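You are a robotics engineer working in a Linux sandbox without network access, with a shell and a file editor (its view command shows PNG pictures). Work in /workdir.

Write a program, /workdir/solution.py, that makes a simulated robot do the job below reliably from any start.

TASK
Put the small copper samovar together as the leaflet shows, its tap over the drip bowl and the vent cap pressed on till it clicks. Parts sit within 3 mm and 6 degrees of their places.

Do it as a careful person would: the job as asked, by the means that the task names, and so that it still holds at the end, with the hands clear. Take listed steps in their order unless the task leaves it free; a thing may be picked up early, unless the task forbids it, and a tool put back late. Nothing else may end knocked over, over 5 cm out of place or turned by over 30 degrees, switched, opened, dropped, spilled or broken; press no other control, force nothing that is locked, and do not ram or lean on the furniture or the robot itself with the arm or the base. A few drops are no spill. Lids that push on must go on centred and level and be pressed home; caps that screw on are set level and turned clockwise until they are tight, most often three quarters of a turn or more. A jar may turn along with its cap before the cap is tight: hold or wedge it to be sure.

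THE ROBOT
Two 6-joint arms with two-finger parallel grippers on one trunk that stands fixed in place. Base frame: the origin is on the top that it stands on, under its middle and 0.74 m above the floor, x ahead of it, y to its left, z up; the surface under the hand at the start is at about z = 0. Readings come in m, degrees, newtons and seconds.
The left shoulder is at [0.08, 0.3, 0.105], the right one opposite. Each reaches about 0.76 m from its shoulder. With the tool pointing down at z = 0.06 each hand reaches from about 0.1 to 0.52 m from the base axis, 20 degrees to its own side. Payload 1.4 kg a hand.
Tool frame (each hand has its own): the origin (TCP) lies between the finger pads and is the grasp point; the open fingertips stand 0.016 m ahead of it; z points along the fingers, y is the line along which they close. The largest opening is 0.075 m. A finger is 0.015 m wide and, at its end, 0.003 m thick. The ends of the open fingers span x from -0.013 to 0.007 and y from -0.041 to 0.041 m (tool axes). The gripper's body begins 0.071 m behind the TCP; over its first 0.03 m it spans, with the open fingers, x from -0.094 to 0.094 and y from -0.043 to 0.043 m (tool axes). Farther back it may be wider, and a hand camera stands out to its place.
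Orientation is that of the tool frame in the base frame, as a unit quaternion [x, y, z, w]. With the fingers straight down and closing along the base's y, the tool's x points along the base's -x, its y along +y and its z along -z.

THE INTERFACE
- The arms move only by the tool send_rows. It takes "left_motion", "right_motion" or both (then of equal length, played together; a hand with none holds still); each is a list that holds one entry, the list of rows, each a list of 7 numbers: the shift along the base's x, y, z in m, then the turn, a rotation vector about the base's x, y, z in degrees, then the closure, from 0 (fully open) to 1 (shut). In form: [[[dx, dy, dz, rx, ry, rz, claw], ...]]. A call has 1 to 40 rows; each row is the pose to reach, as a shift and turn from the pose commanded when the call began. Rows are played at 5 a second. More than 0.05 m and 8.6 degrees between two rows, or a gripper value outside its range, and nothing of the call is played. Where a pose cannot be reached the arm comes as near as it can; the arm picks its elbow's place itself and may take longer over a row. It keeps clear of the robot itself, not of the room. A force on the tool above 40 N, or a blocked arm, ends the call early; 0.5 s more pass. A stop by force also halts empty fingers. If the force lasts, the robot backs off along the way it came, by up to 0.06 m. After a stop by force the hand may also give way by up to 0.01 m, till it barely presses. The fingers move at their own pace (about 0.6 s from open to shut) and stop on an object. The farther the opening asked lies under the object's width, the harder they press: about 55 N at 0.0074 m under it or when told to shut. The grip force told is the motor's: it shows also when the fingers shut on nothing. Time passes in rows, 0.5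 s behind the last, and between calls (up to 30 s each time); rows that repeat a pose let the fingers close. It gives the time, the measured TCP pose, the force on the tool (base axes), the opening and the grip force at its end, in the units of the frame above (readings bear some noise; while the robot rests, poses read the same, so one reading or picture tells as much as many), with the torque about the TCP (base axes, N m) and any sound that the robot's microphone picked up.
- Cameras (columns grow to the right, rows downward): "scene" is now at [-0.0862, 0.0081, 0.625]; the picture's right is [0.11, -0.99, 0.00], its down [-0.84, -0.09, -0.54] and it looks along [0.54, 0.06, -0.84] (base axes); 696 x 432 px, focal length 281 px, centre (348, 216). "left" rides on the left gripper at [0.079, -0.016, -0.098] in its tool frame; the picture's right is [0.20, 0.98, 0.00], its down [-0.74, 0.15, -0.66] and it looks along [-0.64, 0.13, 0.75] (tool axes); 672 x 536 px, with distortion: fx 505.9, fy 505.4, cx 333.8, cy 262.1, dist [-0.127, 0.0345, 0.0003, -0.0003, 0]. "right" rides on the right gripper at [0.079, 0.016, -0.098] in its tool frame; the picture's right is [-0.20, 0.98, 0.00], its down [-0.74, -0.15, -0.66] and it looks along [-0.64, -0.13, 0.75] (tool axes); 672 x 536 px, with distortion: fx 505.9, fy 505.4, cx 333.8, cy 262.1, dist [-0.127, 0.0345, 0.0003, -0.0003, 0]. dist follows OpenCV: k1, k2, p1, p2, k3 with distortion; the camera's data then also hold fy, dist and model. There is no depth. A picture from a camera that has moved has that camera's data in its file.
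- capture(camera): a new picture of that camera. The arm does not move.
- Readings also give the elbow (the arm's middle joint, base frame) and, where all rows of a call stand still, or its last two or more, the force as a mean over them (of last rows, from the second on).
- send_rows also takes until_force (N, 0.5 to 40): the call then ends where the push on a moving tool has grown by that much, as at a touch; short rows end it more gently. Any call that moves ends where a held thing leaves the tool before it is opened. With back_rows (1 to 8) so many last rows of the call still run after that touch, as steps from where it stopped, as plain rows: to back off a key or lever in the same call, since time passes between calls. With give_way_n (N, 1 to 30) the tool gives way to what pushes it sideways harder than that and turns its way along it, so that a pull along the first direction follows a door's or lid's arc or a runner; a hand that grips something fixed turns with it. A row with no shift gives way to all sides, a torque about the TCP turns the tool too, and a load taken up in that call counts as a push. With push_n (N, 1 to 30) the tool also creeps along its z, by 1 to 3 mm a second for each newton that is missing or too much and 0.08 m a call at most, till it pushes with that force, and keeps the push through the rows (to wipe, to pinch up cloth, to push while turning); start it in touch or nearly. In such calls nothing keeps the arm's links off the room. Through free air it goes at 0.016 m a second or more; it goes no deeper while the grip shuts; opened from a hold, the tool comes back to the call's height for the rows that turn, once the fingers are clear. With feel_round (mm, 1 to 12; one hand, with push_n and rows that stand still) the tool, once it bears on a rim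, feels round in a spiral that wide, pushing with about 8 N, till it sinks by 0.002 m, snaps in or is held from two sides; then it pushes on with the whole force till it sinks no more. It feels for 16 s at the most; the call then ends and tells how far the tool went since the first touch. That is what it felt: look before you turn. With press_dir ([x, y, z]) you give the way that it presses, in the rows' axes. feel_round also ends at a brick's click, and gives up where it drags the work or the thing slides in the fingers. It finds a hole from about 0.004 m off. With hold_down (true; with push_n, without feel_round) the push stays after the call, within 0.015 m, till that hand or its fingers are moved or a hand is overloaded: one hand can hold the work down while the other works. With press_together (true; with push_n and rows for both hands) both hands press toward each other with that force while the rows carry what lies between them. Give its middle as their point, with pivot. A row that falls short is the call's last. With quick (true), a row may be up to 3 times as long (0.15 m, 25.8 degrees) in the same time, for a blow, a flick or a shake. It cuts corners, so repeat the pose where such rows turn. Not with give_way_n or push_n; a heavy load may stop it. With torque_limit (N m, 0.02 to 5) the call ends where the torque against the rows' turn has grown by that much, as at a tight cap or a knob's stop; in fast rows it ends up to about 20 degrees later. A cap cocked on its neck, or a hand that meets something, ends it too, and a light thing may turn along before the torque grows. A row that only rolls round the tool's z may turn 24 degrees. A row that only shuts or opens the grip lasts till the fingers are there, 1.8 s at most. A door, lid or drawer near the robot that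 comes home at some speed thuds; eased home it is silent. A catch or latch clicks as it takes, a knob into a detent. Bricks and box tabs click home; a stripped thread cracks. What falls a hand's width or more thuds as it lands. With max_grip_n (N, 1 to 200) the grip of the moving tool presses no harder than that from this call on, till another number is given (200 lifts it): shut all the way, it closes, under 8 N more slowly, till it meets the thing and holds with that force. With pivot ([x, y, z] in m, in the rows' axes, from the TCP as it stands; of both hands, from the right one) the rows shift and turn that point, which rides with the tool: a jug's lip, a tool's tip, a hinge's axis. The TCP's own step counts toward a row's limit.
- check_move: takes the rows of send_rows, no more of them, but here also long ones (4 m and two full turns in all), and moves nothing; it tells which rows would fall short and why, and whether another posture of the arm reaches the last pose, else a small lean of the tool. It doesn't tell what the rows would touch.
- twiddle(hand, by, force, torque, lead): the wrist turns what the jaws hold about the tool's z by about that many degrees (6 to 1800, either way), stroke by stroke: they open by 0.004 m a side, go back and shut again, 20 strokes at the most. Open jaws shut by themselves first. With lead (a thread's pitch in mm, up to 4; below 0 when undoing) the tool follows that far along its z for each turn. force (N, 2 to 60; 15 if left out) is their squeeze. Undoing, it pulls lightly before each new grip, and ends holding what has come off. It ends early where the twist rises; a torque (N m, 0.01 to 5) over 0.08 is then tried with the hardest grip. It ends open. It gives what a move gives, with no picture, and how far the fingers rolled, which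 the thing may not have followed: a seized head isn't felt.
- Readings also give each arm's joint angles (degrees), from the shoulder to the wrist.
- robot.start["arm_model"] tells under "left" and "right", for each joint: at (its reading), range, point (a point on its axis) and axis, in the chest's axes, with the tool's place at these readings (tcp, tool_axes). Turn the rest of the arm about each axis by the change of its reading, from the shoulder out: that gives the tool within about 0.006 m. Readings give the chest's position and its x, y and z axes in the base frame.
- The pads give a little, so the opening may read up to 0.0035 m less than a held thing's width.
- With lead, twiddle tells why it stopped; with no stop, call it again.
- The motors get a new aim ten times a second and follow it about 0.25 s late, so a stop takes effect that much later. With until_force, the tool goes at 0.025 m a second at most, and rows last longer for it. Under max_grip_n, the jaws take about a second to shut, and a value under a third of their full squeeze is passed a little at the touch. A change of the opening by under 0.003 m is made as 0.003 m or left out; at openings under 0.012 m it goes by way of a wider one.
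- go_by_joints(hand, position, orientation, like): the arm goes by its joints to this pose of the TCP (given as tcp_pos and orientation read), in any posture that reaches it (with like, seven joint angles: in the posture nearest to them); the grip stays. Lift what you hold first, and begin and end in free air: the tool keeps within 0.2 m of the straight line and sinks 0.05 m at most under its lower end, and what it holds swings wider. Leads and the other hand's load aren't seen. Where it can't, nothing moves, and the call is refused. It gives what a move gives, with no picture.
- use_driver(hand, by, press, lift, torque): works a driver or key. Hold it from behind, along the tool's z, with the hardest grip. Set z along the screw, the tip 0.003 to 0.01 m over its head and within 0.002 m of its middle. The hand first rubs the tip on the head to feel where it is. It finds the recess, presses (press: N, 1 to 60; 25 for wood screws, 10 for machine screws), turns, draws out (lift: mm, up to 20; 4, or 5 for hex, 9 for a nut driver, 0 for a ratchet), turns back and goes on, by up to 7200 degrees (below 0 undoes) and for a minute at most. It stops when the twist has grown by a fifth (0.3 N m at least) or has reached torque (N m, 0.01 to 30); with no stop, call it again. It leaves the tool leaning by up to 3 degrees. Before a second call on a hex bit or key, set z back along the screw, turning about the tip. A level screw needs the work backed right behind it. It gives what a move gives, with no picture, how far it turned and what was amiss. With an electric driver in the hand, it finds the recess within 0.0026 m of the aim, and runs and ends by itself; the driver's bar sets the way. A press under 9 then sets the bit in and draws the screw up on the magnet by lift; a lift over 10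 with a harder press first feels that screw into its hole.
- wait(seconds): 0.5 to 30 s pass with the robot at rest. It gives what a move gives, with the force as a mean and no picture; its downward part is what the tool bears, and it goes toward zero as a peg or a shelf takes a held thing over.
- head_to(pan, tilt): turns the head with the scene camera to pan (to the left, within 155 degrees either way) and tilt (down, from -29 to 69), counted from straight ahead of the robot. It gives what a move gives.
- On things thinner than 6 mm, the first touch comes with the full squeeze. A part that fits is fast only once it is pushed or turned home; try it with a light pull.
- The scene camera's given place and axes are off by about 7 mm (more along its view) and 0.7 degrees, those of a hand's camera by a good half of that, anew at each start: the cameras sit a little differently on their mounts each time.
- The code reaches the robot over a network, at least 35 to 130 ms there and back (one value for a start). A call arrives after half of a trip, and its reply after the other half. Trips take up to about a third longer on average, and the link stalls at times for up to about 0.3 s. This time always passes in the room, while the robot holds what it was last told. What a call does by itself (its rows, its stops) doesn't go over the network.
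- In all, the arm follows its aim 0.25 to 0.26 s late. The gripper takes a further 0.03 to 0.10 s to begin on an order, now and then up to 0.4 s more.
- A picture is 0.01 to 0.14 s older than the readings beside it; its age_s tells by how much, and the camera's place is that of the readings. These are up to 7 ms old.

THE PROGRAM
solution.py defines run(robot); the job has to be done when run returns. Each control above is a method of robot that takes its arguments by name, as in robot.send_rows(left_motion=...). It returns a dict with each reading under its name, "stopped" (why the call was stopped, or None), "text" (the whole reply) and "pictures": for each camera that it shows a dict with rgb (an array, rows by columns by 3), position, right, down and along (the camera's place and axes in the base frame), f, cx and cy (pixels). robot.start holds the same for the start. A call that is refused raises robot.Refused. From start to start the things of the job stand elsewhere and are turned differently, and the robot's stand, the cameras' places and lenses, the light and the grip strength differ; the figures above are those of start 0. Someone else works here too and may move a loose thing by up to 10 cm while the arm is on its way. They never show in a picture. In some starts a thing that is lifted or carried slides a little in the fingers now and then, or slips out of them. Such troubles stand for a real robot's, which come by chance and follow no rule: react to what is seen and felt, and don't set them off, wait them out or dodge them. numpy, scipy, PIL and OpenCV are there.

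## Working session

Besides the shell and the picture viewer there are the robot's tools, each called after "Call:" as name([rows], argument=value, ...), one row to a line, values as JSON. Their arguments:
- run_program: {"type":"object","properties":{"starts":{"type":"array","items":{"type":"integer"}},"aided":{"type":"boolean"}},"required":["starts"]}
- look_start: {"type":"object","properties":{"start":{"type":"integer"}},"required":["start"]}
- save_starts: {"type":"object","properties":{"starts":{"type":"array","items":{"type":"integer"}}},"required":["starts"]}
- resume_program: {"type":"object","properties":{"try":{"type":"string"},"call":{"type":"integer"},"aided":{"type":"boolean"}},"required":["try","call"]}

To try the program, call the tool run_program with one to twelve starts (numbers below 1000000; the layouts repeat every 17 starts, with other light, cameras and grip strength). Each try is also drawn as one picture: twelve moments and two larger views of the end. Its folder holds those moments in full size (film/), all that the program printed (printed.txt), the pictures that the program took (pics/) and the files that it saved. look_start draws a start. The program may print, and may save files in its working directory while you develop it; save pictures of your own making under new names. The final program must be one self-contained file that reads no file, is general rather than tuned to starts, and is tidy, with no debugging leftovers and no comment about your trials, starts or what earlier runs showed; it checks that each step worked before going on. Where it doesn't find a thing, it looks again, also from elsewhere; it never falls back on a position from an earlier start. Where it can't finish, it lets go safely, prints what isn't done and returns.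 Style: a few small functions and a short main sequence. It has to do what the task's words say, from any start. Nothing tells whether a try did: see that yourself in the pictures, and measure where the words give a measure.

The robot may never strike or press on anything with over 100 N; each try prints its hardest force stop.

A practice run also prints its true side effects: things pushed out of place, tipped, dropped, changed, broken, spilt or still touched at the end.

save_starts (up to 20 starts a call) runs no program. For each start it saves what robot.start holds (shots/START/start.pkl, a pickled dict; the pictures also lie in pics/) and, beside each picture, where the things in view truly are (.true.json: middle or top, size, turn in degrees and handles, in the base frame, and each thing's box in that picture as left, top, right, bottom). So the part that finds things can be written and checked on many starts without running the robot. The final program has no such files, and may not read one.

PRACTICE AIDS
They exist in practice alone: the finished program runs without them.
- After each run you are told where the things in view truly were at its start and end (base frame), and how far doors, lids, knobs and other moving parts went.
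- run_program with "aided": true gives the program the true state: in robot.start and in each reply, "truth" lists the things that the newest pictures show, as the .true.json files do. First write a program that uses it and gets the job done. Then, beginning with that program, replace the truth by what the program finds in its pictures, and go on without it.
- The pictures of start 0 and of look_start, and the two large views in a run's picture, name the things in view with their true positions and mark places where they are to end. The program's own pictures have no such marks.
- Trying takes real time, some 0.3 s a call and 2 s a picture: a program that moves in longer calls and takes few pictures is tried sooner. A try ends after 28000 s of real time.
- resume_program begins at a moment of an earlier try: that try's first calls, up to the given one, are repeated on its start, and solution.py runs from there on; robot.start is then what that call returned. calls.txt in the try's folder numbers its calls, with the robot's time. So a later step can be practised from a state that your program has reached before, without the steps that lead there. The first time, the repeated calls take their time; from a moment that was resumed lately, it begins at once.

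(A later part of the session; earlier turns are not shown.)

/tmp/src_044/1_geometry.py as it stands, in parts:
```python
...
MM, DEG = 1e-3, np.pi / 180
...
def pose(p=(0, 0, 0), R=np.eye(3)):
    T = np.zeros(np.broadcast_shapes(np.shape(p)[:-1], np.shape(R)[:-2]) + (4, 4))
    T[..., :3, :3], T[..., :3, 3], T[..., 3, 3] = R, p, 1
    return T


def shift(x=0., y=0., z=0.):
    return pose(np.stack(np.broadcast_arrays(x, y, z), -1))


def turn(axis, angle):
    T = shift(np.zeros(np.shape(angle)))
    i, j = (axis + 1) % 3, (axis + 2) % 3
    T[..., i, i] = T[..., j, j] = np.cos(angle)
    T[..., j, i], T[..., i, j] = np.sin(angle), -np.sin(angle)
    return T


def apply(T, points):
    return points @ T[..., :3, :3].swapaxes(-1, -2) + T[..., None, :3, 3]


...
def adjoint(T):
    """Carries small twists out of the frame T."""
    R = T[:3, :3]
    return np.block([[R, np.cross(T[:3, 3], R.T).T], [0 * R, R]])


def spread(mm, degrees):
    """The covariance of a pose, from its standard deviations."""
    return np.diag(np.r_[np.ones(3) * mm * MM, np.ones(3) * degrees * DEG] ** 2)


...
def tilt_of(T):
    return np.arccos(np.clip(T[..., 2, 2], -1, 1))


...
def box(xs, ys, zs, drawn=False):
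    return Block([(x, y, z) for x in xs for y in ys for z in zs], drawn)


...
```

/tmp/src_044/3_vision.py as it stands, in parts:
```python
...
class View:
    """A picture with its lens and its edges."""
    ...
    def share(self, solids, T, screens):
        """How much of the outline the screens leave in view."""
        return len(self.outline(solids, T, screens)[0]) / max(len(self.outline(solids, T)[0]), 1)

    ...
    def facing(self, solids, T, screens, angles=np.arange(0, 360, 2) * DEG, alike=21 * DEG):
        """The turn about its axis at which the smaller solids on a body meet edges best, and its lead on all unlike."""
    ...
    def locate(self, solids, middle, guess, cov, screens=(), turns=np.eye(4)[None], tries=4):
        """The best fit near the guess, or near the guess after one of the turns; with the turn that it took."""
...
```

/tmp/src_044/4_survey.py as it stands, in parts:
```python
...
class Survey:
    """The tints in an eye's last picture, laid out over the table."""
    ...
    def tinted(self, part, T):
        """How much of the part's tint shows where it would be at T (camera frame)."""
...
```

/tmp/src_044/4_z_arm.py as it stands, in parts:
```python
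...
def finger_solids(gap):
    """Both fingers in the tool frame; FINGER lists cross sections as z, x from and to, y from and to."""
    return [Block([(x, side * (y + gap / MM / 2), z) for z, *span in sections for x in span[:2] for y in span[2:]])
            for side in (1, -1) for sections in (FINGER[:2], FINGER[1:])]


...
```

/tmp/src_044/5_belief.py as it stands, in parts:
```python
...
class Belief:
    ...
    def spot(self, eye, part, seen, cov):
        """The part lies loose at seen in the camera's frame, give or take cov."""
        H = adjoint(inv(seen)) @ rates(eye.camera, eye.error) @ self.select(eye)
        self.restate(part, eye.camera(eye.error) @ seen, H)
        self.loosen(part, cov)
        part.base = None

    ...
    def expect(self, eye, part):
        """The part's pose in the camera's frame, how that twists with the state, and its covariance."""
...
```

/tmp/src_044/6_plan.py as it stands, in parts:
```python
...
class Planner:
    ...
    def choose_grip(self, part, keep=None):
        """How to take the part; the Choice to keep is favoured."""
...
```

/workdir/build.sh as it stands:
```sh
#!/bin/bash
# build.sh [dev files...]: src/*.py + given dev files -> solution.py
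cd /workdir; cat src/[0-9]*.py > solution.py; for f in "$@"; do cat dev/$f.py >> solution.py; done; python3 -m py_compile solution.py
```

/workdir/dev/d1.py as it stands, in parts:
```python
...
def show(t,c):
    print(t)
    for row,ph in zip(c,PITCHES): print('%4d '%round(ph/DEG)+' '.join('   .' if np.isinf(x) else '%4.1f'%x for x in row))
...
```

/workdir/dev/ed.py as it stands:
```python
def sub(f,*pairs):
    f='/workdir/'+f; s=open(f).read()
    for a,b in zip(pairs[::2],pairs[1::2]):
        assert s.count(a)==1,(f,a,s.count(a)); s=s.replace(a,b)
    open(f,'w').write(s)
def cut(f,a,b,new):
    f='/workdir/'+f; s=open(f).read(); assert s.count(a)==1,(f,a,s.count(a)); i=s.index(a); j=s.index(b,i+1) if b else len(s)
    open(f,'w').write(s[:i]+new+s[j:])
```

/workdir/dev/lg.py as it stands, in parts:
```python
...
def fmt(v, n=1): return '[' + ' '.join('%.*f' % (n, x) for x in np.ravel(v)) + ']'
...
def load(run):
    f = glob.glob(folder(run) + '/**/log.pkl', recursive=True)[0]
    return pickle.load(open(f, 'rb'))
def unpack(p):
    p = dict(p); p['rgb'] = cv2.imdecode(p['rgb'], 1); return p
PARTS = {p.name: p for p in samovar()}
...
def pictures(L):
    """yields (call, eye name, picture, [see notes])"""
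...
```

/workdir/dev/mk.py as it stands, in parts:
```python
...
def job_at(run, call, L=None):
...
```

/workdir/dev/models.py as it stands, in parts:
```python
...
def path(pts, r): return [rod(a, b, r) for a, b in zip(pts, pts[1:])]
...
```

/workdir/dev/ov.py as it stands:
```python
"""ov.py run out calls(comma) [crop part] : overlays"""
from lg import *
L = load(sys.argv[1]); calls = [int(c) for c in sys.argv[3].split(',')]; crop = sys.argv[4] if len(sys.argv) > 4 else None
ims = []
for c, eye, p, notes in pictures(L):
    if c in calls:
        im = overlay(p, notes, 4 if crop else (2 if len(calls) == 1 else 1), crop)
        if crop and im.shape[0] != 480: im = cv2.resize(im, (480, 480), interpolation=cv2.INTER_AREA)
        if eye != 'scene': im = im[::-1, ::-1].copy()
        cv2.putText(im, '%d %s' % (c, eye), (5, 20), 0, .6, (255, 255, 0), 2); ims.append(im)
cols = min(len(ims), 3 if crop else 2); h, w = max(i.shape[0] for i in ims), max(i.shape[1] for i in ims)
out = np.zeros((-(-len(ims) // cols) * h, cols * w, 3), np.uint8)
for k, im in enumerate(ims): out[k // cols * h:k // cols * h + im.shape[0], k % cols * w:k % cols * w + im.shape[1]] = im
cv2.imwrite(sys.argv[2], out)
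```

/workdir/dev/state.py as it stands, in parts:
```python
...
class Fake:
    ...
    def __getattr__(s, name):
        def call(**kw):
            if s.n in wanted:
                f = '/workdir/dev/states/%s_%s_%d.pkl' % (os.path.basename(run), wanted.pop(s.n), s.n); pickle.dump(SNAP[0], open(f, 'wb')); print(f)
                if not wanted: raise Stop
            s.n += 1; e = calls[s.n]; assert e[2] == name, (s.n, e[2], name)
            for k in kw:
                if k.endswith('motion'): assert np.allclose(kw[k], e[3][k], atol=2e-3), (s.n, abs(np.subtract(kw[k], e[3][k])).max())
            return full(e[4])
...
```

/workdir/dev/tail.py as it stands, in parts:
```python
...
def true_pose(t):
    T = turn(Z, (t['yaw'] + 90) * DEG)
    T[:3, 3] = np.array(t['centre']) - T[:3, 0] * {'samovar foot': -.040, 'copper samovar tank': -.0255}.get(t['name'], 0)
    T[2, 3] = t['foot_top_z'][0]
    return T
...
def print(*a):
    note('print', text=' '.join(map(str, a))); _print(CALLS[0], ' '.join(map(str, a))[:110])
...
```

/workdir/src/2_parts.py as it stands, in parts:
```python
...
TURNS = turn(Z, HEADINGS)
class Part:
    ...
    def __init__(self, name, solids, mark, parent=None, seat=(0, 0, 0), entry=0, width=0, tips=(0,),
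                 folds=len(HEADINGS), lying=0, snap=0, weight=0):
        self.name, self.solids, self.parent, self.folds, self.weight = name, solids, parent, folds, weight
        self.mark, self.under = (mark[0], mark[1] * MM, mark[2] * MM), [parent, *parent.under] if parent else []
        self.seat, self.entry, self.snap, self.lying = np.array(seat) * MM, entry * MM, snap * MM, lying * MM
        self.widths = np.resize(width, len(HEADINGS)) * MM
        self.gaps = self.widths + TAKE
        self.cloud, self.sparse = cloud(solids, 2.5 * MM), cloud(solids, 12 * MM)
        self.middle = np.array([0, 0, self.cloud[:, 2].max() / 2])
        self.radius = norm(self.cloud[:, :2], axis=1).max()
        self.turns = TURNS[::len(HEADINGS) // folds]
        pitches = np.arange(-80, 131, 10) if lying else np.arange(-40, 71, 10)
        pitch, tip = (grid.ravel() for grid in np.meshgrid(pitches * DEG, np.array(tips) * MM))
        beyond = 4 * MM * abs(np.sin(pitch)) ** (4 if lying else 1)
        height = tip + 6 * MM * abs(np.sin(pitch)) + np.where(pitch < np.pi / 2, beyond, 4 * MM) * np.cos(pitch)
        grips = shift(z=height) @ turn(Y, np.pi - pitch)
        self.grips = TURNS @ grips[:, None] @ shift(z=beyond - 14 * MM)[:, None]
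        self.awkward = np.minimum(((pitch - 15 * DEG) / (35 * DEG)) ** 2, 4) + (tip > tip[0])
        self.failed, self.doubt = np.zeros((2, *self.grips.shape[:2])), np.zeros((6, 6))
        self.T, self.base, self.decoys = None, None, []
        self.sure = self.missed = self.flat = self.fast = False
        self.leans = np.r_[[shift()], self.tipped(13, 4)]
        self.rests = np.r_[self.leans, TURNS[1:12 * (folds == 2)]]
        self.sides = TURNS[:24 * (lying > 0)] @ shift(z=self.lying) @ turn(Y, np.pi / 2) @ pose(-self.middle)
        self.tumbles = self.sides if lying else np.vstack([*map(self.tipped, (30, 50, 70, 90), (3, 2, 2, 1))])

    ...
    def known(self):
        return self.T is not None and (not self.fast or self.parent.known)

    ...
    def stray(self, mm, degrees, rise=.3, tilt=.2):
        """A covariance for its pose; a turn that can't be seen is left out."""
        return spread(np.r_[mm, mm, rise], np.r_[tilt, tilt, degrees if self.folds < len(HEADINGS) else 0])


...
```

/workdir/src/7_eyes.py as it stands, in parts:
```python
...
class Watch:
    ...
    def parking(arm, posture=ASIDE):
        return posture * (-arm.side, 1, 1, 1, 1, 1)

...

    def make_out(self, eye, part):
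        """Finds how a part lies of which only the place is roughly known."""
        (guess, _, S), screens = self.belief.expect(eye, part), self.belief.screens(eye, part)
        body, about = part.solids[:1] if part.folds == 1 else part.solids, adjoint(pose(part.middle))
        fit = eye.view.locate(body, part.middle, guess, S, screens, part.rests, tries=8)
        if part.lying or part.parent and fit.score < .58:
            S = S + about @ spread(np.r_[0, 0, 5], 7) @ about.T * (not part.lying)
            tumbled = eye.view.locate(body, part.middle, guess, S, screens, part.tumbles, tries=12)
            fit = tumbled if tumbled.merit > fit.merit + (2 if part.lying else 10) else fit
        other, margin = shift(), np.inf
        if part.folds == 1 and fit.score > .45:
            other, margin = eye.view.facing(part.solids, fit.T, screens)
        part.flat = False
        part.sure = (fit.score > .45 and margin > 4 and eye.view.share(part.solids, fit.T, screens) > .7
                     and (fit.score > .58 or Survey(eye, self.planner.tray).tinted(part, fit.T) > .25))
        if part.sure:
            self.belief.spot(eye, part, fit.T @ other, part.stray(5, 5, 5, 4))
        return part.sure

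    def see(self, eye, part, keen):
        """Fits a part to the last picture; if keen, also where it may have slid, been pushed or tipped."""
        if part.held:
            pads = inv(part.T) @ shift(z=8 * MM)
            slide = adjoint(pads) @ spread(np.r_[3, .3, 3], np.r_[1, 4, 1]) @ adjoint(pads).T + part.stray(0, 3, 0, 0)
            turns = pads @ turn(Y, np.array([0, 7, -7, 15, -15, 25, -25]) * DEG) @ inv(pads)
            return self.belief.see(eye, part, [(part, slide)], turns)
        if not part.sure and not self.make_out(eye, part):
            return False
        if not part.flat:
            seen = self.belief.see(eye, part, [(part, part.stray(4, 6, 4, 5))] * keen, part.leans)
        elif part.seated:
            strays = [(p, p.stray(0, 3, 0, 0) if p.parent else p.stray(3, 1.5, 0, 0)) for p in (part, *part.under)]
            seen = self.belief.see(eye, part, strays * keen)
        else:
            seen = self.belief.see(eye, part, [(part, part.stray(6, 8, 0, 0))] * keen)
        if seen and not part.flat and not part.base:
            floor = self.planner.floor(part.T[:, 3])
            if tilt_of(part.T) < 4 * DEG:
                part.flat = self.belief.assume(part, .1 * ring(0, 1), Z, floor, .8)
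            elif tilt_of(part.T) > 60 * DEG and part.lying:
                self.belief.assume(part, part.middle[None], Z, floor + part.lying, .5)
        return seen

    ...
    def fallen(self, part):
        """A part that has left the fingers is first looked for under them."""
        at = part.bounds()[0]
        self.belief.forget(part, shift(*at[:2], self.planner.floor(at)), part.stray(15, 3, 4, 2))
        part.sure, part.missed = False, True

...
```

View /tmp/m.png

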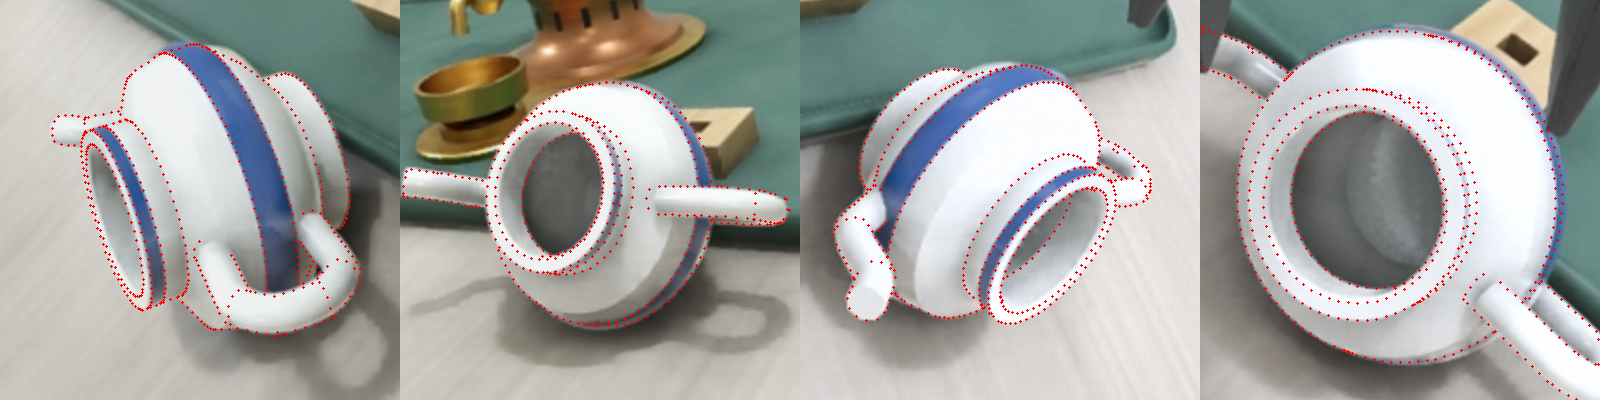

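```bash
cd /workdir; sed -n 20,60p dev/lg.py; cat > dev/tumb.py <<'EOF'
from lg import *
class Eye: pass
n=0
for d in sorted(sum([glob.glob('/workdir/runs/%s*'%a) for a in sys.argv[1:]],[])):
    if not glob.glob(d+'/**/log.pkl',recursive=True): continue
    L=load(d); tr={}
    for e in L:
        if e[0]=='call':
            for t in e[4].get('truth') or []: tr.setdefault(t['name'],t)
    tray=shift(*tr['green tray']['centre'][:2])
    for c,eye,p,notes in pictures(L):
        notes=[x for x in notes if x['moved']=='MAKEOUT' and x['truth'] and x['fit'][0]<.6 and not PARTS[x['part']].lying and x['part']!='foot']
        if not notes: continue
        E=Eye(); V=E.view=View(unpack(p)); E.error=0; E.camera=lambda e:notes[0]['camera']; Sv=Survey(E,tray)
        for x in notes:
            part=PARTS[x['part']]; n+=1
            screens=[(PARTS[k].solids if k!='hand' else finger_solids(x['opening']) + [box((-95, 28), (-90, 90), (-72, -90))],T) for k,T in x['screens']]
            body,about=part.solids[:1] if part.folds==1 else part.solids,adjoint(pose(part.middle))
            up=V.locate(body,part.middle,x['guess'],x['S'],screens,part.rests,tries=8)
            tu=V.locate(body,part.middle,x['guess'],x['S']+about@spread(np.r_[0,0,5],7)@about.T,screens,part.tumbles,tries=12)
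            if tu.score>.42 and tu.merit>up.merit:
                W=x['camera']@tu.T; t=true_pose(x['truth'])
                print(d[-9:],c,eye,x['part'],'old %.2f'%x['fit'][0],'up %.2f %.0f'%up[:2],'tu %.2f %.0f'%tu[:2],'tilt %.0f'%(tilt_of(W)/DEG),'share %.2f tint %.2f'%(V.share(part.solids,tu.T,screens),Sv.tinted(part,tu.T)),'d %.0f'%(norm((apply(W,part.middle)-apply(t,part.middle))[0,:2])*1e3),flush=True)
print(n)
EOF
cd dev; (OMP_NUM_THREADS=1 timeout 550 python3 tumb.py 041 > /tmp/tu1.txt &  OMP_NUM_THREADS=1 timeout 550 python3 tumb.py 042 043 > /tmp/tu2.txt; wait); cat /tmp/tu1.txt /tmp/tu2.txt | head -80
```

```text
    out = []; last = {}
    for e in L:
        if e[0] == 'call':
            for c, p in e[4]['pictures'].items():
                if e[2] == 'capture' or e[2] == 'start':
                    last[c] = (e[1], c, p, []); out.append(last[c])
        elif e[2] == 'see': last[e[3]['eye']][3].append(e[3])
    return out
def overlay(p, notes, scale=2, crop=None, guess=False):
    pic = unpack(p); v = View(pic)
    im = cv2.resize(pic['rgb'][..., ::-1].copy(), None, fx=scale, fy=scale, interpolation=cv2.INTER_CUBIC)
    box = None
    for n in notes:
        part = PARTS[n['part']]
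        screens = [(PARTS[s].solids if s != 'hand' else finger_solids(n['opening']), T) for s, T in n['screens']]
        for T, col in ([(n['guess'], (255, 0, 0))] if guess or not n['ok'] else []) + [(n['fit'][2], (0, 255, 0) if n['ok'] else (0, 0, 255))]:
            pts, ways = v.outline(part.solids, T, screens, 3)
            if len(pts):
                px = v.project(apply(T, pts))
                for u in (px + .5) * scale - .5: cv2.circle(im, (int(u[0] * 16), int(u[1] * 16)), 10, col, -1, cv2.LINE_AA, 4)
                if crop == n['part']: box = px.min(0), px.max(0)
    if box is not None:
        c, r = (box[0] + box[1]) / 2 * scale, ((box[1] - box[0]).max() / 2 + 25) * scale
        im = cv2.resize(cv2.getRectSubPix(im, (int(2 * r), int(2 * r)), tuple(map(float, c))), (480, 480), interpolation=cv2.INTER_AREA)
    return im
if __name__ == '__main__':
    L = load(sys.argv[1]); what = sys.argv[2] if len(sys.argv) > 2 else 'all'
    a, b = (int(sys.argv[3]) if len(sys.argv) > 3 else 0), (int(sys.argv[4]) if len(sys.argv) > 4 else 10 ** 6)
    for e in L:
        if not a <= e[1] <= b: continue
        if e[0] == 'call':
            if e[4].get('stopped'): print(e[1], 'STOPPED', e[4]['stopped'])
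            snd = [l for l in (e[4].get('text') or '').split('\n') if 'sound' in l.lower() or 'heard' in l.lower()]
            if snd: print(e[1], 'SOUND', snd)
            continue
        tag, n = e[2], e[3]
        if tag == 'see' and what in ('all', 'see'):
            inn = twist(inv(n['guess']) @ n['fit'][2]); sd = np.sqrt(np.diag(n['S']))
            t = n['truth']; d = ''
            if t: d = 'e-t ' + fmt((centre(n['part'], n['where']) - t['centre']) / MM) + ' tilt %.0f/%d' % (tilt_of(n['where']) / DEG, t['tilt']) + (' yaw %.0f/%.0f' % (yaw_of(n['where']) / DEG, (t['yaw'] + 270) % 360 - 180) if PARTS[n['part']].folds < 24 else '')
            print(e[1], ' see', n['eye'][0], n['part'], 'HELD' if n['held'] else '', 'ok' if n['ok'] else 'FAIL', '/'.join('%.2f' % s[0] for s in n['scores']), 'inn', fmt(inn[:3] / MM), fmt(inn[3:] / DEG, 0), n['moved'], d)
start1024 11 left infuser old 0.38 up 0.38 3 tu 0.49 7 tilt 34 share 0.23 tint 0.15 d 12
start1024 42 left tank old 0.59 up 0.59 31 tu 0.60 31 tilt 0 share 1.00 tint 0.68 d 2
start1026 19 left tank old 0.51 up 0.51 19 tu 0.52 21 tilt 3 share 0.62 tint 0.50 d 8
start1026 45 right crown old 0.59 up 0.59 29 tu 0.60 29 tilt 0 share 1.00 tint 0.86 d 6
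start1028 18 left tank old 0.46 up 0.46 13 tu 0.47 14 tilt 2 share 0.42 tint 0.02 d 13
start1029 29 right grate old 0.00 up 0.00 -inf tu 0.44 1 tilt 71 share 0.23 tint 0.00 d 4
start1029 31 right infuser old 0.47 up 0.47 5 tu 0.54 9 tilt 28 share 0.30 tint 0.36 d 8
start1032 17 left teapot old 0.12 up 0.28 -6 tu 0.61 8 tilt 61 share 0.10 tint 0.96 d 3
start1032 32 right crown old 0.00 up 0.00 -inf tu 0.48 5 tilt 66 share 0.07 tint 0.00 d 9
start1032 53 right infuser old 0.52 up 0.52 17 tu 0.52 19 tilt 4 share 1.00 tint 0.41 d 5
start1034 31 right infuser old 0.32 up 0.32 -0 tu 0.84 36 tilt 47 share 0.52 tint 0.69 d 14
57
start2005 19 left tank old 0.58 up 0.58 18 tu 0.53 19 tilt 89 share 0.22 tint 0.10 d 21
start2007 89 left grate old 0.16 up 0.16 -13 tu 0.61 21 tilt 46 share 1.00 tint 0.00 d 306
start2007 96 right grate old 0.19 up 0.19 -12 tu 0.74 28 tilt 44 share 1.00 tint 0.00 d 317
start2007 98 right grate old 0.11 up 0.11 -16 tu 0.44 5 tilt 46 share 0.42 tint 0.31 d 311
start2007 107 right grate old 0.13 up 0.13 -20 tu 0.58 19 tilt 92 share 1.00 tint 0.00 d 474
start2007 112 left grate old 0.14 up 0.14 -12 tu 0.65 23 tilt 49 share 1.00 tint 0.00 d 482
start2007 115 left grate old 0.10 up 0.10 -16 tu 0.61 18 tilt 63 share 1.00 tint 0.00 d 476
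start2007 160 left grate old 0.06 up 0.06 -24 tu 0.49 6 tilt 94 share 1.00 tint 0.00 d 182
start2007 162 left grate old 0.07 up 0.07 -22 tu 0.47 4 tilt 29 share 0.80 tint 0.00 d 167
start2007 171 right grate old 0.12 up 0.12 -15 tu 0.44 5 tilt 95 share 0.40 tint 0.00 d 200
start2007 175 left grate old 0.09 up 0.09 -18 tu 0.49 11 tilt 90 share 1.00 tint 0.05 d 203
start2007 214 left grate old 0.07 up 0.07 -21 tu 0.52 1 tilt 20 share 1.00 tint 0.22 d 624
start2009 13 left infuser old 0.50 up 0.50 8 tu 0.51 9 tilt 19 share 0.26 tint 0.76 d 2
start2009 18 left infuser old 0.52 up 0.52 13 tu 0.70 22 tilt 47 share 0.27 tint 0.19 d 22
start2009 152 left tank old 0.59 up 0.59 31 tu 0.60 32 tilt 0 share 1.00 tint 0.72 d 10
start2011 57 right teapot old 0.24 up 0.29 -4 tu 0.70 20 tilt 67 share 0.23 tint 0.75 d 2
start2007 33 right infuser old 0.00 up 0.00 -inf tu 0.45 4 tilt 94 share 0.14 tint 0.14 d 5
start2015 50 right infuser old 0.59 up 0.59 26 tu 0.59 26 tilt 1 share 1.00 tint 0.87 d 5
82
```

```bash
cd /workdir; cat > /tmp/e5.py <<'EOF'
import sys; sys.path.insert(0,'/workdir/dev')
from ed import *
cut('src/7_eyes.py','    def make_out(self, eye, part):','    def see(self, eye, part, keen):','''    def make_out(self, eye, part):
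        """Finds how a part lies of which only the place is roughly known. Unless that is plain, its tint must show."""
        (guess, _, S), screens = self.belief.expect(eye, part), self.belief.screens(eye, part)
        body, about = part.solids[:1] if part.folds == 1 else part.solids, adjoint(pose(part.middle))
        fit = eye.view.locate(body, part.middle, guess, S, screens, part.rests, tries=8)
        plain, other, margin = fit.score > .58, shift(), np.inf
        if part.lying or part.fell and not plain:
            S = S + about @ spread(np.r_[0, 0, 5], 7) @ about.T * (not part.lying)
            tumbled = eye.view.locate(body, part.middle, guess, S, screens, part.tumbles, tries=12)
            fit = tumbled if tumbled.merit > fit.merit + (2 if part.lying else 10) else fit
        if part.folds == 1 and fit.score > .45:
            other, margin = eye.view.facing(part.solids, fit.T, screens)
        part.flat = False
        part.sure = (fit.score > .45 and margin > 4 and eye.view.share(part.solids, fit.T, screens) > .7
                     and (plain or Survey(eye, self.planner.tray).tinted(part, fit.T) > .25))
        if part.sure:
            self.belief.spot(eye, part, fit.T @ other, part.stray(5, 5, 5, 4))
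        return part.sure

''')
sub('src/7_eyes.py','part.sure, part.missed = False, True','part.sure, part.missed, part.fell = False, True, True')
sub('src/2_parts.py','self.sure = self.missed = self.flat = self.fast = False','self.sure = self.missed = self.flat = self.fast = self.fell = False')
EOF
python3 /tmp/e5.py
cat > dev/tgrip.py <<'EOF'
from mk import *
import time
run=sys.argv[1]; L=load(run); rng=np.random.default_rng(0)
for name in sys.argv[2:]:
    call=[e[1] for e in L if e[0]=='note' and e[2]=='>pick' and e[3]['part']==name][0]
    job=job_at(run,call,L); P=job.planner; part=[p for p in job.parts if p.name==name][0]
    for a in job.arms: a.q=job.parking(a)
    at=part.T[:3,3].copy()
    for tilt in (30,55,90):
        res=''
        for az in range(0,360,45):
            R=turn(Z,az*DEG)@turn(Y,tilt*DEG)
            best=None
            for spin in rng.permutation(24):
                T=R@TURNS[spin]; low=apply(T,part.cloud)[:,2].min()
                if best is None or low>best[0]+1e-3: best=low,T
            T=best[1]; m=apply(T,part.middle)[0]; part.T=shift(at[0]-m[0],at[1]-m[1],at[2]-best[0])@T
            try: c=P.choose_grip(part); res+=' %s%+d'%('LR'[c.hand],round((np.pi-np.arctan2(part.grips[c.grip,0][0,2],part.grips[c.grip,0][2,2])%(2*np.pi))/DEG))
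            except Trouble: res+='  -- '
        print(name,fmt(at*1e3,0),tilt,res,flush=True)
EOF
cd dev; (OMP_NUM_THREADS=1 timeout 550 python3 tgrip.py 043_start2003 teapot crown infuser "teapot lid" > /tmp/tu1.txt &  OMP_NUM_THREADS=1 timeout 550 python3 tgrip.py 043_start2019 teapot grate "drip bowl" crown > /tmp/tu2.txt; wait); cat /tmp/tu1.txt /tmp/tu2.txt
```

```text
teapot [343 -102 6] 30  R+60 L+40 R+50 R+70 L+40 L+40 L+50 R+50
teapot [343 -102 6] 55  R+60 R+60 L+40 R+50 R+20 R+10 R+20 R+30
teapot [343 -102 6] 90   --   --  R+60 R+60 R-30 R-40 R+50 R+60
crown [469 -146 6] 30  R+50 L+40 L+30 L+30 L+30 L+40 R+40 R+50
crown [469 -146 6] 55  R+60 L+40 R+50 R+50 L+50 L+60 R+50 R+50
crown [469 -146 6] 90   --  L+70 R+70 R-40  --  R-40 R+50 R+60
infuser [182 149 0] 30  L+40 L+40 R+60 R+60 L+40 L+40 L+40 L+40
infuser [182 149 0] 55  L+50 L+40 R+70 R+60 L+40 L+40 L+40 L+50
infuser [182 149 0] 90   --  L+50  --   --  L+60 L+60 L+60 R+70
teapot lid [450 -267 0] 30  R+60 R+60 L+40 R+60 R+10 R+60 R+60 R+60
teapot lid [450 -267 0] 55  R+60 L+50 L+40 L+40 L+40 R+60 R+60 R+60
teapot lid [450 -267 0] 90   --  R+70 R+60 R+60 L+60 R-40 R+60 R+70
teapot [170 -176 0] 30  L+40 L+40 L+40 R+60 L+50 L+50 L+50 L+50
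teapot [170 -176 0] 55  L+40 L+40 R+70 R+50 L+40  --  R-30 R+40
teapot [170 -176 0] 90  L+60 L+50 L-40 R+60 L+60  --  R+70 R+60
grate [163 169 -0] 30  L+20 L+20 L-10 L-20 R+30 L+20 L+20 L+20
grate [163 169 -0] 55  L+30 L+20 L-40  --  R+30 L+20 R+30 R+30
grate [163 169 -0] 90   --   --  L-40  --  L+50 L+50  --  R-40
drip bowl [280 279 6] 30  L+30 L+30 L+20 L+10 L+0 R+20 R+20 L+30
drip bowl [280 279 6] 55  L+50 L+40 L+30 L+0 R+40 L+20 L+30 L+40
drip bowl [280 279 6] 90   --   --  L+50 L-40  --  R-30 L+50  -- 
crown [465 -274 0] 30  R+50 R+50 R+50 R+50 L+50 R+50 R+50 R+50
crown [465 -274 0] 55  R+70 R+60 L+30 R+50 L+40 R+50 R+50 R+50
crown [465 -274 0] 90   --   --  R+60 R+50 R-40 R-40 R+50 R+70
```

```bash
cd /workdir; cat > dev/x_cap.py <<'EOF'

_keep = Spy.keep
def keep(s, name, kw, r):
    _keep(s, name, kw, r)
    if CALLS[0] > 620: raise RuntimeError('enough')
Spy.keep = keep
EOF
./build.sh tail x_cap
```

```text
(no output)
```

Call:
run_program(starts=[3005,3008,3011], aided=true)

```text
start 3005: the program ran to its end; ended at 771 s after 385 calls; force stops 0; side effects: none; picture: runs/045_start3005/film.png
truly, at the start (base frame, m): iron grate middle [0.159, 0.168, 0.012], turned 13.0 degrees; brass drip bowl middle [0.274, 0.279, 0.019], turned 100.0 degrees; copper samovar tank middle [0.429, 0.3, 0.07], turned -90.0 degrees; brass tap key middle [0.401, -0.128, 0.028], turned 58.0 degrees; copper samovar lid middle [0.46, -0.03, 0.02], turned -90.0 degrees; brass crown middle [0.46, -0.271, 0.018], turned -145.0 degrees; small white teapot middle [0.165, -0.174, 0.028], turned -34.0 degrees; steel tea infuser middle [0.149, 0.251, 0.02], turned 142.0 degrees; small teapot lid middle [0.169, 0.028, 0.013], turned 44.0 degrees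; brass vent cap middle [0.307, -0.108, 0.015], turned 65.0 degrees; samovar foot middle [0.36, 0.11, 0.028], turned -90.0 degrees; green tray middle [0.38, 0.11, 0.01], turned -90.0 degrees; samovar leaflet middle [0.688, 0.115, 0.193], turned -90.0 degrees
truly, at the end (base frame, m): brass drip bowl middle [0.291, 0.11, 0.024], turned 55.0 degrees; copper samovar tank middle [0.374, 0.11, 0.104], turned -90.0 degrees; brass tap key middle [0.317, 0.11, 0.094], turned 90.0 degrees; copper samovar lid middle [0.4, 0.11, 0.138], turned -90.0 degrees; brass crown middle [0.401, 0.11, 0.166], turned -97.0 degrees; small white teapot middle [0.401, 0.109, 0.204], turned -90.0 degrees; steel tea infuser middle [0.401, 0.11, 0.222], turned 90.0 degrees; small teapot lid middle [0.402, 0.11, 0.248], turned 73.0 degrees
385 The samovar is put together.
385 calls 385 cpu 204 clock 771.2

start 3008: the program ran to its end; ended at 850 s after 302 calls; force stops 0; side effects: none; picture: runs/045_start3008/film.png
truly, at the start (base frame, m): iron grate middle [0.164, 0.068, 0.012], turned 0.0 degrees; copper samovar tank middle [0.429, 0.3, 0.07], turned -90.0 degrees; brass tap key middle [0.501, 0.104, 0.028], turned 68.0 degrees; copper samovar lid middle [0.46, -0.03, 0.02], turned -90.0 degrees; brass crown middle [0.526, -0.235, 0.018], turned 88.0 degrees; small white teapot middle [0.154, -0.046, 0.028], turned -106.0 degrees; steel tea infuser middle [0.3, 0.219, 0.026], turned -169.0 degrees; small teapot lid middle [0.339, -0.266, 0.013], turned 136.0 degrees; brass vent cap middle [0.571, -0.073, 0.008], turned 84.0 degrees; samovar foot middle [0.36, 0.11, 0.028], turned -90.0 degrees; green tray middle [0.38, 0.11, 0.01], turned -90.0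 degrees; samovar leaflet middle [0.698, 0.115, 0.193], turned -91.0 degrees
truly, at the end (base frame, m): brass drip bowl middle [0.291, 0.111, 0.024], turned 103.0 degrees; copper samovar tank middle [0.373, 0.11, 0.104], turned -90.0 degrees; brass tap key middle [0.316, 0.111, 0.094], turned 90.0 degrees; copper samovar lid middle [0.4, 0.11, 0.138], turned -91.0 degrees; brass crown middle [0.526, -0.235, 0.018], turned 88.0 degrees; small white teapot middle [0.154, -0.046, 0.028], turned -106.0 degrees; steel tea infuser middle [0.3, 0.219, 0.026], turned -169.0 degrees; small teapot lid middle [0.339, -0.266, 0.013], turned 136.0 degrees; brass vent cap middle [0.576, -0.064, 0.009], turned -178.0 degrees; brass weight of 500 g middle [0.25, 0.9, 0.039], turned 90.0 degrees
216 Trying again: stopped in row 5 (right hand): the held thing left the tool; the commanded pose is now the measu
294 Trying again: no grip reaches the vent cap.
294 Trying again: no grip reaches the vent cap.
296 Trying again: no grip reaches the vent cap.
296 Trying again: no grip reaches the vent cap.
296 Trying again: no grip reaches the vent cap.
296 Trying again: no grip reaches the vent cap.
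298 Trying again: no grip reaches the vent cap.
298 Trying again: no grip reaches the vent cap.
298 Trying again: no grip reaches the vent cap.
298 Trying again: no grip reaches the vent cap.
300 Trying again: no grip reaches the vent cap.
300 Stopped: the vent cap could not be put in its place.
302 Not in place: vent cap, crown, teapot, infuser, teapot lid.
302 calls 302 cpu 593 clock 849.8

start 3011: the program ran to its end; ended at 765 s after 394 calls; force stops 0; side effects: none; picture: runs/045_start3011/film.png
truly, at the start (base frame, m): iron grate middle [0.141, 0.206, 0.012], turned -90.0 degrees; brass drip bowl middle [0.219, 0.082, 0.019], turned 6.0 degrees; copper samovar tank middle [0.407, 0.228, 0.07], turned -106.0 degrees; brass tap key middle [0.183, -0.154, 0.028], turned 112.0 degrees; copper samovar lid middle [0.42, -0.248, 0.02], turned 0.0 degrees; brass crown middle [0.38, -0.428, 0.018], turned 153.0 degrees; small white teapot middle [0.261, -0.297, 0.034], turned 2.0 degrees; steel tea infuser middle [0.062, 0.11, 0.02], turned -31.0 degrees; small teapot lid middle [0.058, -0.15, 0.013], turned 34.0 degrees; brass vent cap middle [0.263, -0.193, 0.015], turned -155.0 degrees; samovar foot middle [0.31, -0.04, 0.028], turned -90.0 degrees; green tray middle [0.33, -0.04, 0.01], turned -90.0 degrees; samovar leaflet middle [0.651, -0.053, 0.193], turned -89.0 degrees
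truly, at the end (base frame, m): brass drip bowl middle [0.241, -0.04, 0.024], turned 6.0 degrees; copper samovar tank middle [0.324, -0.039, 0.104], turned -90.0 degrees; brass tap key middle [0.267, -0.04, 0.094], turned 89.0 degrees; copper samovar lid middle [0.35, -0.04, 0.138], turned -89.0 degrees; brass crown middle [0.351, -0.04, 0.166], turned -146.0 degrees; small white teapot middle [0.351, -0.04, 0.204], turned -90.0 degrees; steel tea infuser middle [0.35, -0.039, 0.222], turned -90.0 degrees; small teapot lid middle [0.35, -0.04, 0.248], turned 94.0 degrees; brass vent cap middle [0.393, -0.04, 0.143], turned -123.0 degrees
394 The samovar is put together.
394 calls 394 cpu 225 clock 765.0
```

```bash
cd /workdir/dev; OMP_NUM_THREADS=1 python3 lg.py 045_start3008 see 205 300 | grep "vent cap\|STOP" | cut -c1-170; python3 - <<'EOF'
import sys; sys.path.insert(0,'.')
from lg import *
L=load('045_start3008')
print([(c,eye) for c,eye,p,n in pictures(L) if c>210])
EOF
```

```text
206 >pick vent cap
208  see r vent cap  ok 0.82/0.83 inn [-2.2 -0.5 -3.0] [0 1 -0]  e-t [6.5 -1.0 -0.4] tilt 90/90
210  see r vent cap  ok 0.74/0.74 inn [-1.6 -0.3 -1.9] [0 1 0]  e-t [6.4 -1.1 -0.4] tilt 90/90
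216 STOPPED stopped in row 5 (right hand): the held thing left the tool; the commanded pose is now the measured one
217 >find vent cap
217 >inspect vent cap
219  see r vent cap  FAIL 0.43/0.40 inn [-0.2 10.1 1.6] [-0 -15 0] MAKEOUT e-t [8.9 -6.0 0.0] tilt 0/139
222  see r vent cap  FAIL 0.33/0.42 inn [0.7 9.3 -0.5] [0 -15 0] MAKEOUT e-t [8.9 -6.0 0.0] tilt 0/139
227  see l vent cap  FAIL 0.00/0.00 inn [-0.0 0.0 0.0] [-0 0 -0] MAKEOUT e-t [8.9 -6.0 0.0] tilt 0/139
230  see l vent cap  FAIL 0.31/0.38 inn [-3.0 6.8 2.9] [-12 -7 0] MAKEOUT e-t [8.9 -6.0 0.0] tilt 0/139
233 >inspect vent cap
236  see r vent cap  FAIL 0.21/0.28 inn [12.7 3.3 -0.3] [0 -12 0] MAKEOUT e-t [-318.5 56.5 6.0] tilt 0/139
238  see r vent cap  FAIL 0.21/0.27 inn [12.3 -2.6 3.8] [12 -5 -0] MAKEOUT e-t [-318.5 56.5 6.0] tilt 0/139
243  see l vent cap  FAIL 0.26/0.27 inn [17.0 -8.7 -3.7] [1 16 0] MAKEOUT e-t [-318.5 56.5 6.0] tilt 0/139
245  see l vent cap  FAIL 0.24/0.35 inn [7.5 4.7 -0.1] [1 0 0] MAKEOUT e-t [-318.5 56.5 6.0] tilt 0/139
259 >inspect vent cap
261  see l vent cap  FAIL 0.28/0.22 inn [2.4 -0.2 -9.3] [12 -6 -0] MAKEOUT e-t [-293.5 44.0 6.0] tilt 0/139
263  see l vent cap  FAIL 0.26/0.32 inn [5.6 0.4 4.0] [-11 7 0] MAKEOUT e-t [-293.5 44.0 6.0] tilt 0/139
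268  see r vent cap  FAIL 0.19/0.50 inn [-5.4 4.1 1.2] [-1 -13 0] MAKEOUT e-t [-293.5 44.0 6.0] tilt 0/139
270  see r vent cap  FAIL 0.27/0.57 inn [-2.2 15.2 1.1] [-0 13 0] MAKEOUT e-t [-293.5 44.0 6.0] tilt 0/139
289 >inspect vent cap
291  see r vent cap  FAIL 0.44/0.44 inn [25.5 13.1 0.5] [2 -14 0] MAKEOUT e-t [-18.5 -11.0 0.0] tilt 0/139
294  see r vent cap  ok 0.51/0.57 inn [27.3 9.5 4.0] [0 -19 0] MAKEOUT e-t [7.3 -1.6 -0.4] tilt 91/139
294  see r vent cap  ok 0.58/0.58 inn [0.1 0.2 -0.2] [1 1 0]  e-t [7.3 -1.4 -0.6] tilt 92/139
294 >pick vent cap
294 print {'text': 'Trying again: no grip reaches the vent cap.'}
294 >pick vent cap
294 print {'text': 'Trying again: no grip reaches the vent cap.'}
294 >find vent cap
294 >inspect vent cap
296  see r vent cap  ok 0.45/0.49 inn [1.5 0.4 5.6] [-0 -19 0] MAKEOUT e-t [7.2 -0.8 0.4] tilt 92/139
296  see r vent cap  ok 0.53/0.53 inn [-0.5 0.1 0.2] [2 1 -0]  e-t [7.1 -1.1 0.7] tilt 92/139
296 >pick vent cap
296 print {'text': 'Trying again: no grip reaches the vent cap.'}
296 >pick vent cap
296 print {'text': 'Trying again: no grip reaches the vent cap.'}
296 >pick vent cap
296 print {'text': 'Trying again: no grip reaches the vent cap.'}
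296 >pick vent cap
296 print {'text': 'Trying again: no grip reaches the vent cap.'}
296 >find vent cap
296 >inspect vent cap
298  see r vent cap  ok 0.47/0.48 inn [1.6 2.4 2.1] [3 -20 -0] MAKEOUT e-t [7.4 2.2 -3.2] tilt 93/139
298  see r vent cap  ok 0.53/0.54 inn [-1.0 -0.0 0.2] [1 4 0]  e-t [7.3 2.1 -3.1] tilt 97/139
298 >pick vent cap
298 print {'text': 'Trying again: no grip reaches the vent cap.'}
298 >pick vent cap
298 print {'text': 'Trying again: no grip reaches the vent cap.'}
298 >pick vent cap
298 print {'text': 'Trying again: no grip reaches the vent cap.'}
298 >pick vent cap
298 print {'text': 'Trying again: no grip reaches the vent cap.'}
298 >find vent cap
298 >inspect vent cap
300  see r vent cap  ok 0.52/0.57 inn [1.4 0.3 4.3] [1 -19 -0] MAKEOUT e-t [7.2 0.5 -1.1] tilt 92/139
300  see r vent cap  ok 0.58/0.58 inn [-0.5 0.1 0.1] [1 2 -0]  e-t [7.2 0.4 -1.0] tilt 93/139
300 >pick vent cap
300 print {'text': 'Trying again: no grip reaches the vent cap.'}
300 print {'text': 'Stopped: the vent cap could not be put in its place.'}
[(219, 'right'), (222, 'right'), (227, 'left'), (230, 'left'), (233, 'scene'), (236, 'right'), (238, 'right'), (243, 'left'), (245, 'left'), (248, 'scene'), (249, 'scene'), (252, 'scene'), (255, 'left'), (257, 'left'), (259, 'left'), (261, 'left'), (263, 'left'), (268, 'right'), (270, 'right'), (272, 'right'), (276, 'left'), (279, 'right'), (281, 'right'), (283, 'right'), (285, 'right'), (287, 'right'), (289, 'right'), (291, 'right'), (294, 'right'), (296, 'right'), (298, 'right'), (300, 'right')]
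```

```bash
cd /workdir/dev; OMP_NUM_THREADS=1 python3 ov.py 045_start3008 /tmp/m.png 208,219,222,230,291,294 "vent cap"; OMP_NUM_THREADS=1 python3 ov.py 045_start3008 /tmp/m2.png 210,219,222,294; cat rep.py | head -40
```

```text
"""rep.py prefix: one or two lines per run"""
from lg import *
GOOD={'grate':(0,.040),'drip bowl':(-.108,.024),'tank':(-.026,.104),'tap key':(-.083,.094),'lid':(0,.138),'vent cap':(.043,.142),'crown':(0,.166),'teapot':(0,.204),'infuser':(0,.222),'teapot lid':(0,.248)}
for d in sorted(sum([glob.glob('/workdir/runs/%s*'%a) for a in sys.argv[1:]],[])):
    if not glob.glob(d+'/**/log.pkl',recursive=True): print(d,'no log'); continue
    L=load(d); last={}; ev=[]; handled=set(); cur=None; picks={}; heard=[]
    for e in L:
        if e[0]=='note':
            if e[2]=='>pick': cur=e[3]['part']
            if e[2]=='>take': handled.add(cur); picks[cur]=picks.get(cur,0)+1
            if e[2]=='print' and not e[3]['text'].startswith('calls'): ev.append('%d:%s'%(e[1],e[3]['text'].replace('Trying again: the ','')[:60]))
            continue
        if e[4].get('heard'): heard.append('%d:%s(%s)'%(e[1],e[4]['heard'],cur))
        if e[4].get('stopped'): ev.append('%d:STOP %s'%(e[1],e[4]['stopped'][:40]))
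        for t in e[4].get('truth') or []:
            n=NAMES.get(t['name'],t['name']); m=norm(np.subtract(t['centre'],last[n]['centre'])) if n in last else 0
            if n not in handled and m>.0025: ev.append('%d:[%s moved %.0f during %s]'%(e[1],n,m/MM,cur))
            last[n]=t
    bad=[]
    if 'foot' in last:
        F=true_pose(last['foot'])
        for n,(x,z) in GOOD.items():
            if n not in last: continue
            t=last[n]; m=(np.array(t['centre'])-[F[0,3]+x,F[1,3],z])/MM; y=((t['yaw']-last['foot']['yaw'])+90)%180-90 if PARTS[n].folds<24 else 0
            if abs(m).max()>2.1 or abs(y)>2.5 or t['tilt']>2: bad.append('%s%s y%d t%d'%(n,fmt(m,0),y,t['tilt']))
    s=int(d.split('start')[-1]); print(d.split('/')[-1],'L%d'%(s%17),'calls',L[-1][1],'regrips',{k:v for k,v in picks.items() if v>1},*heard,'| OFF' if bad else '',*bad)
    if ev: print('    ',*ev[:14])
```

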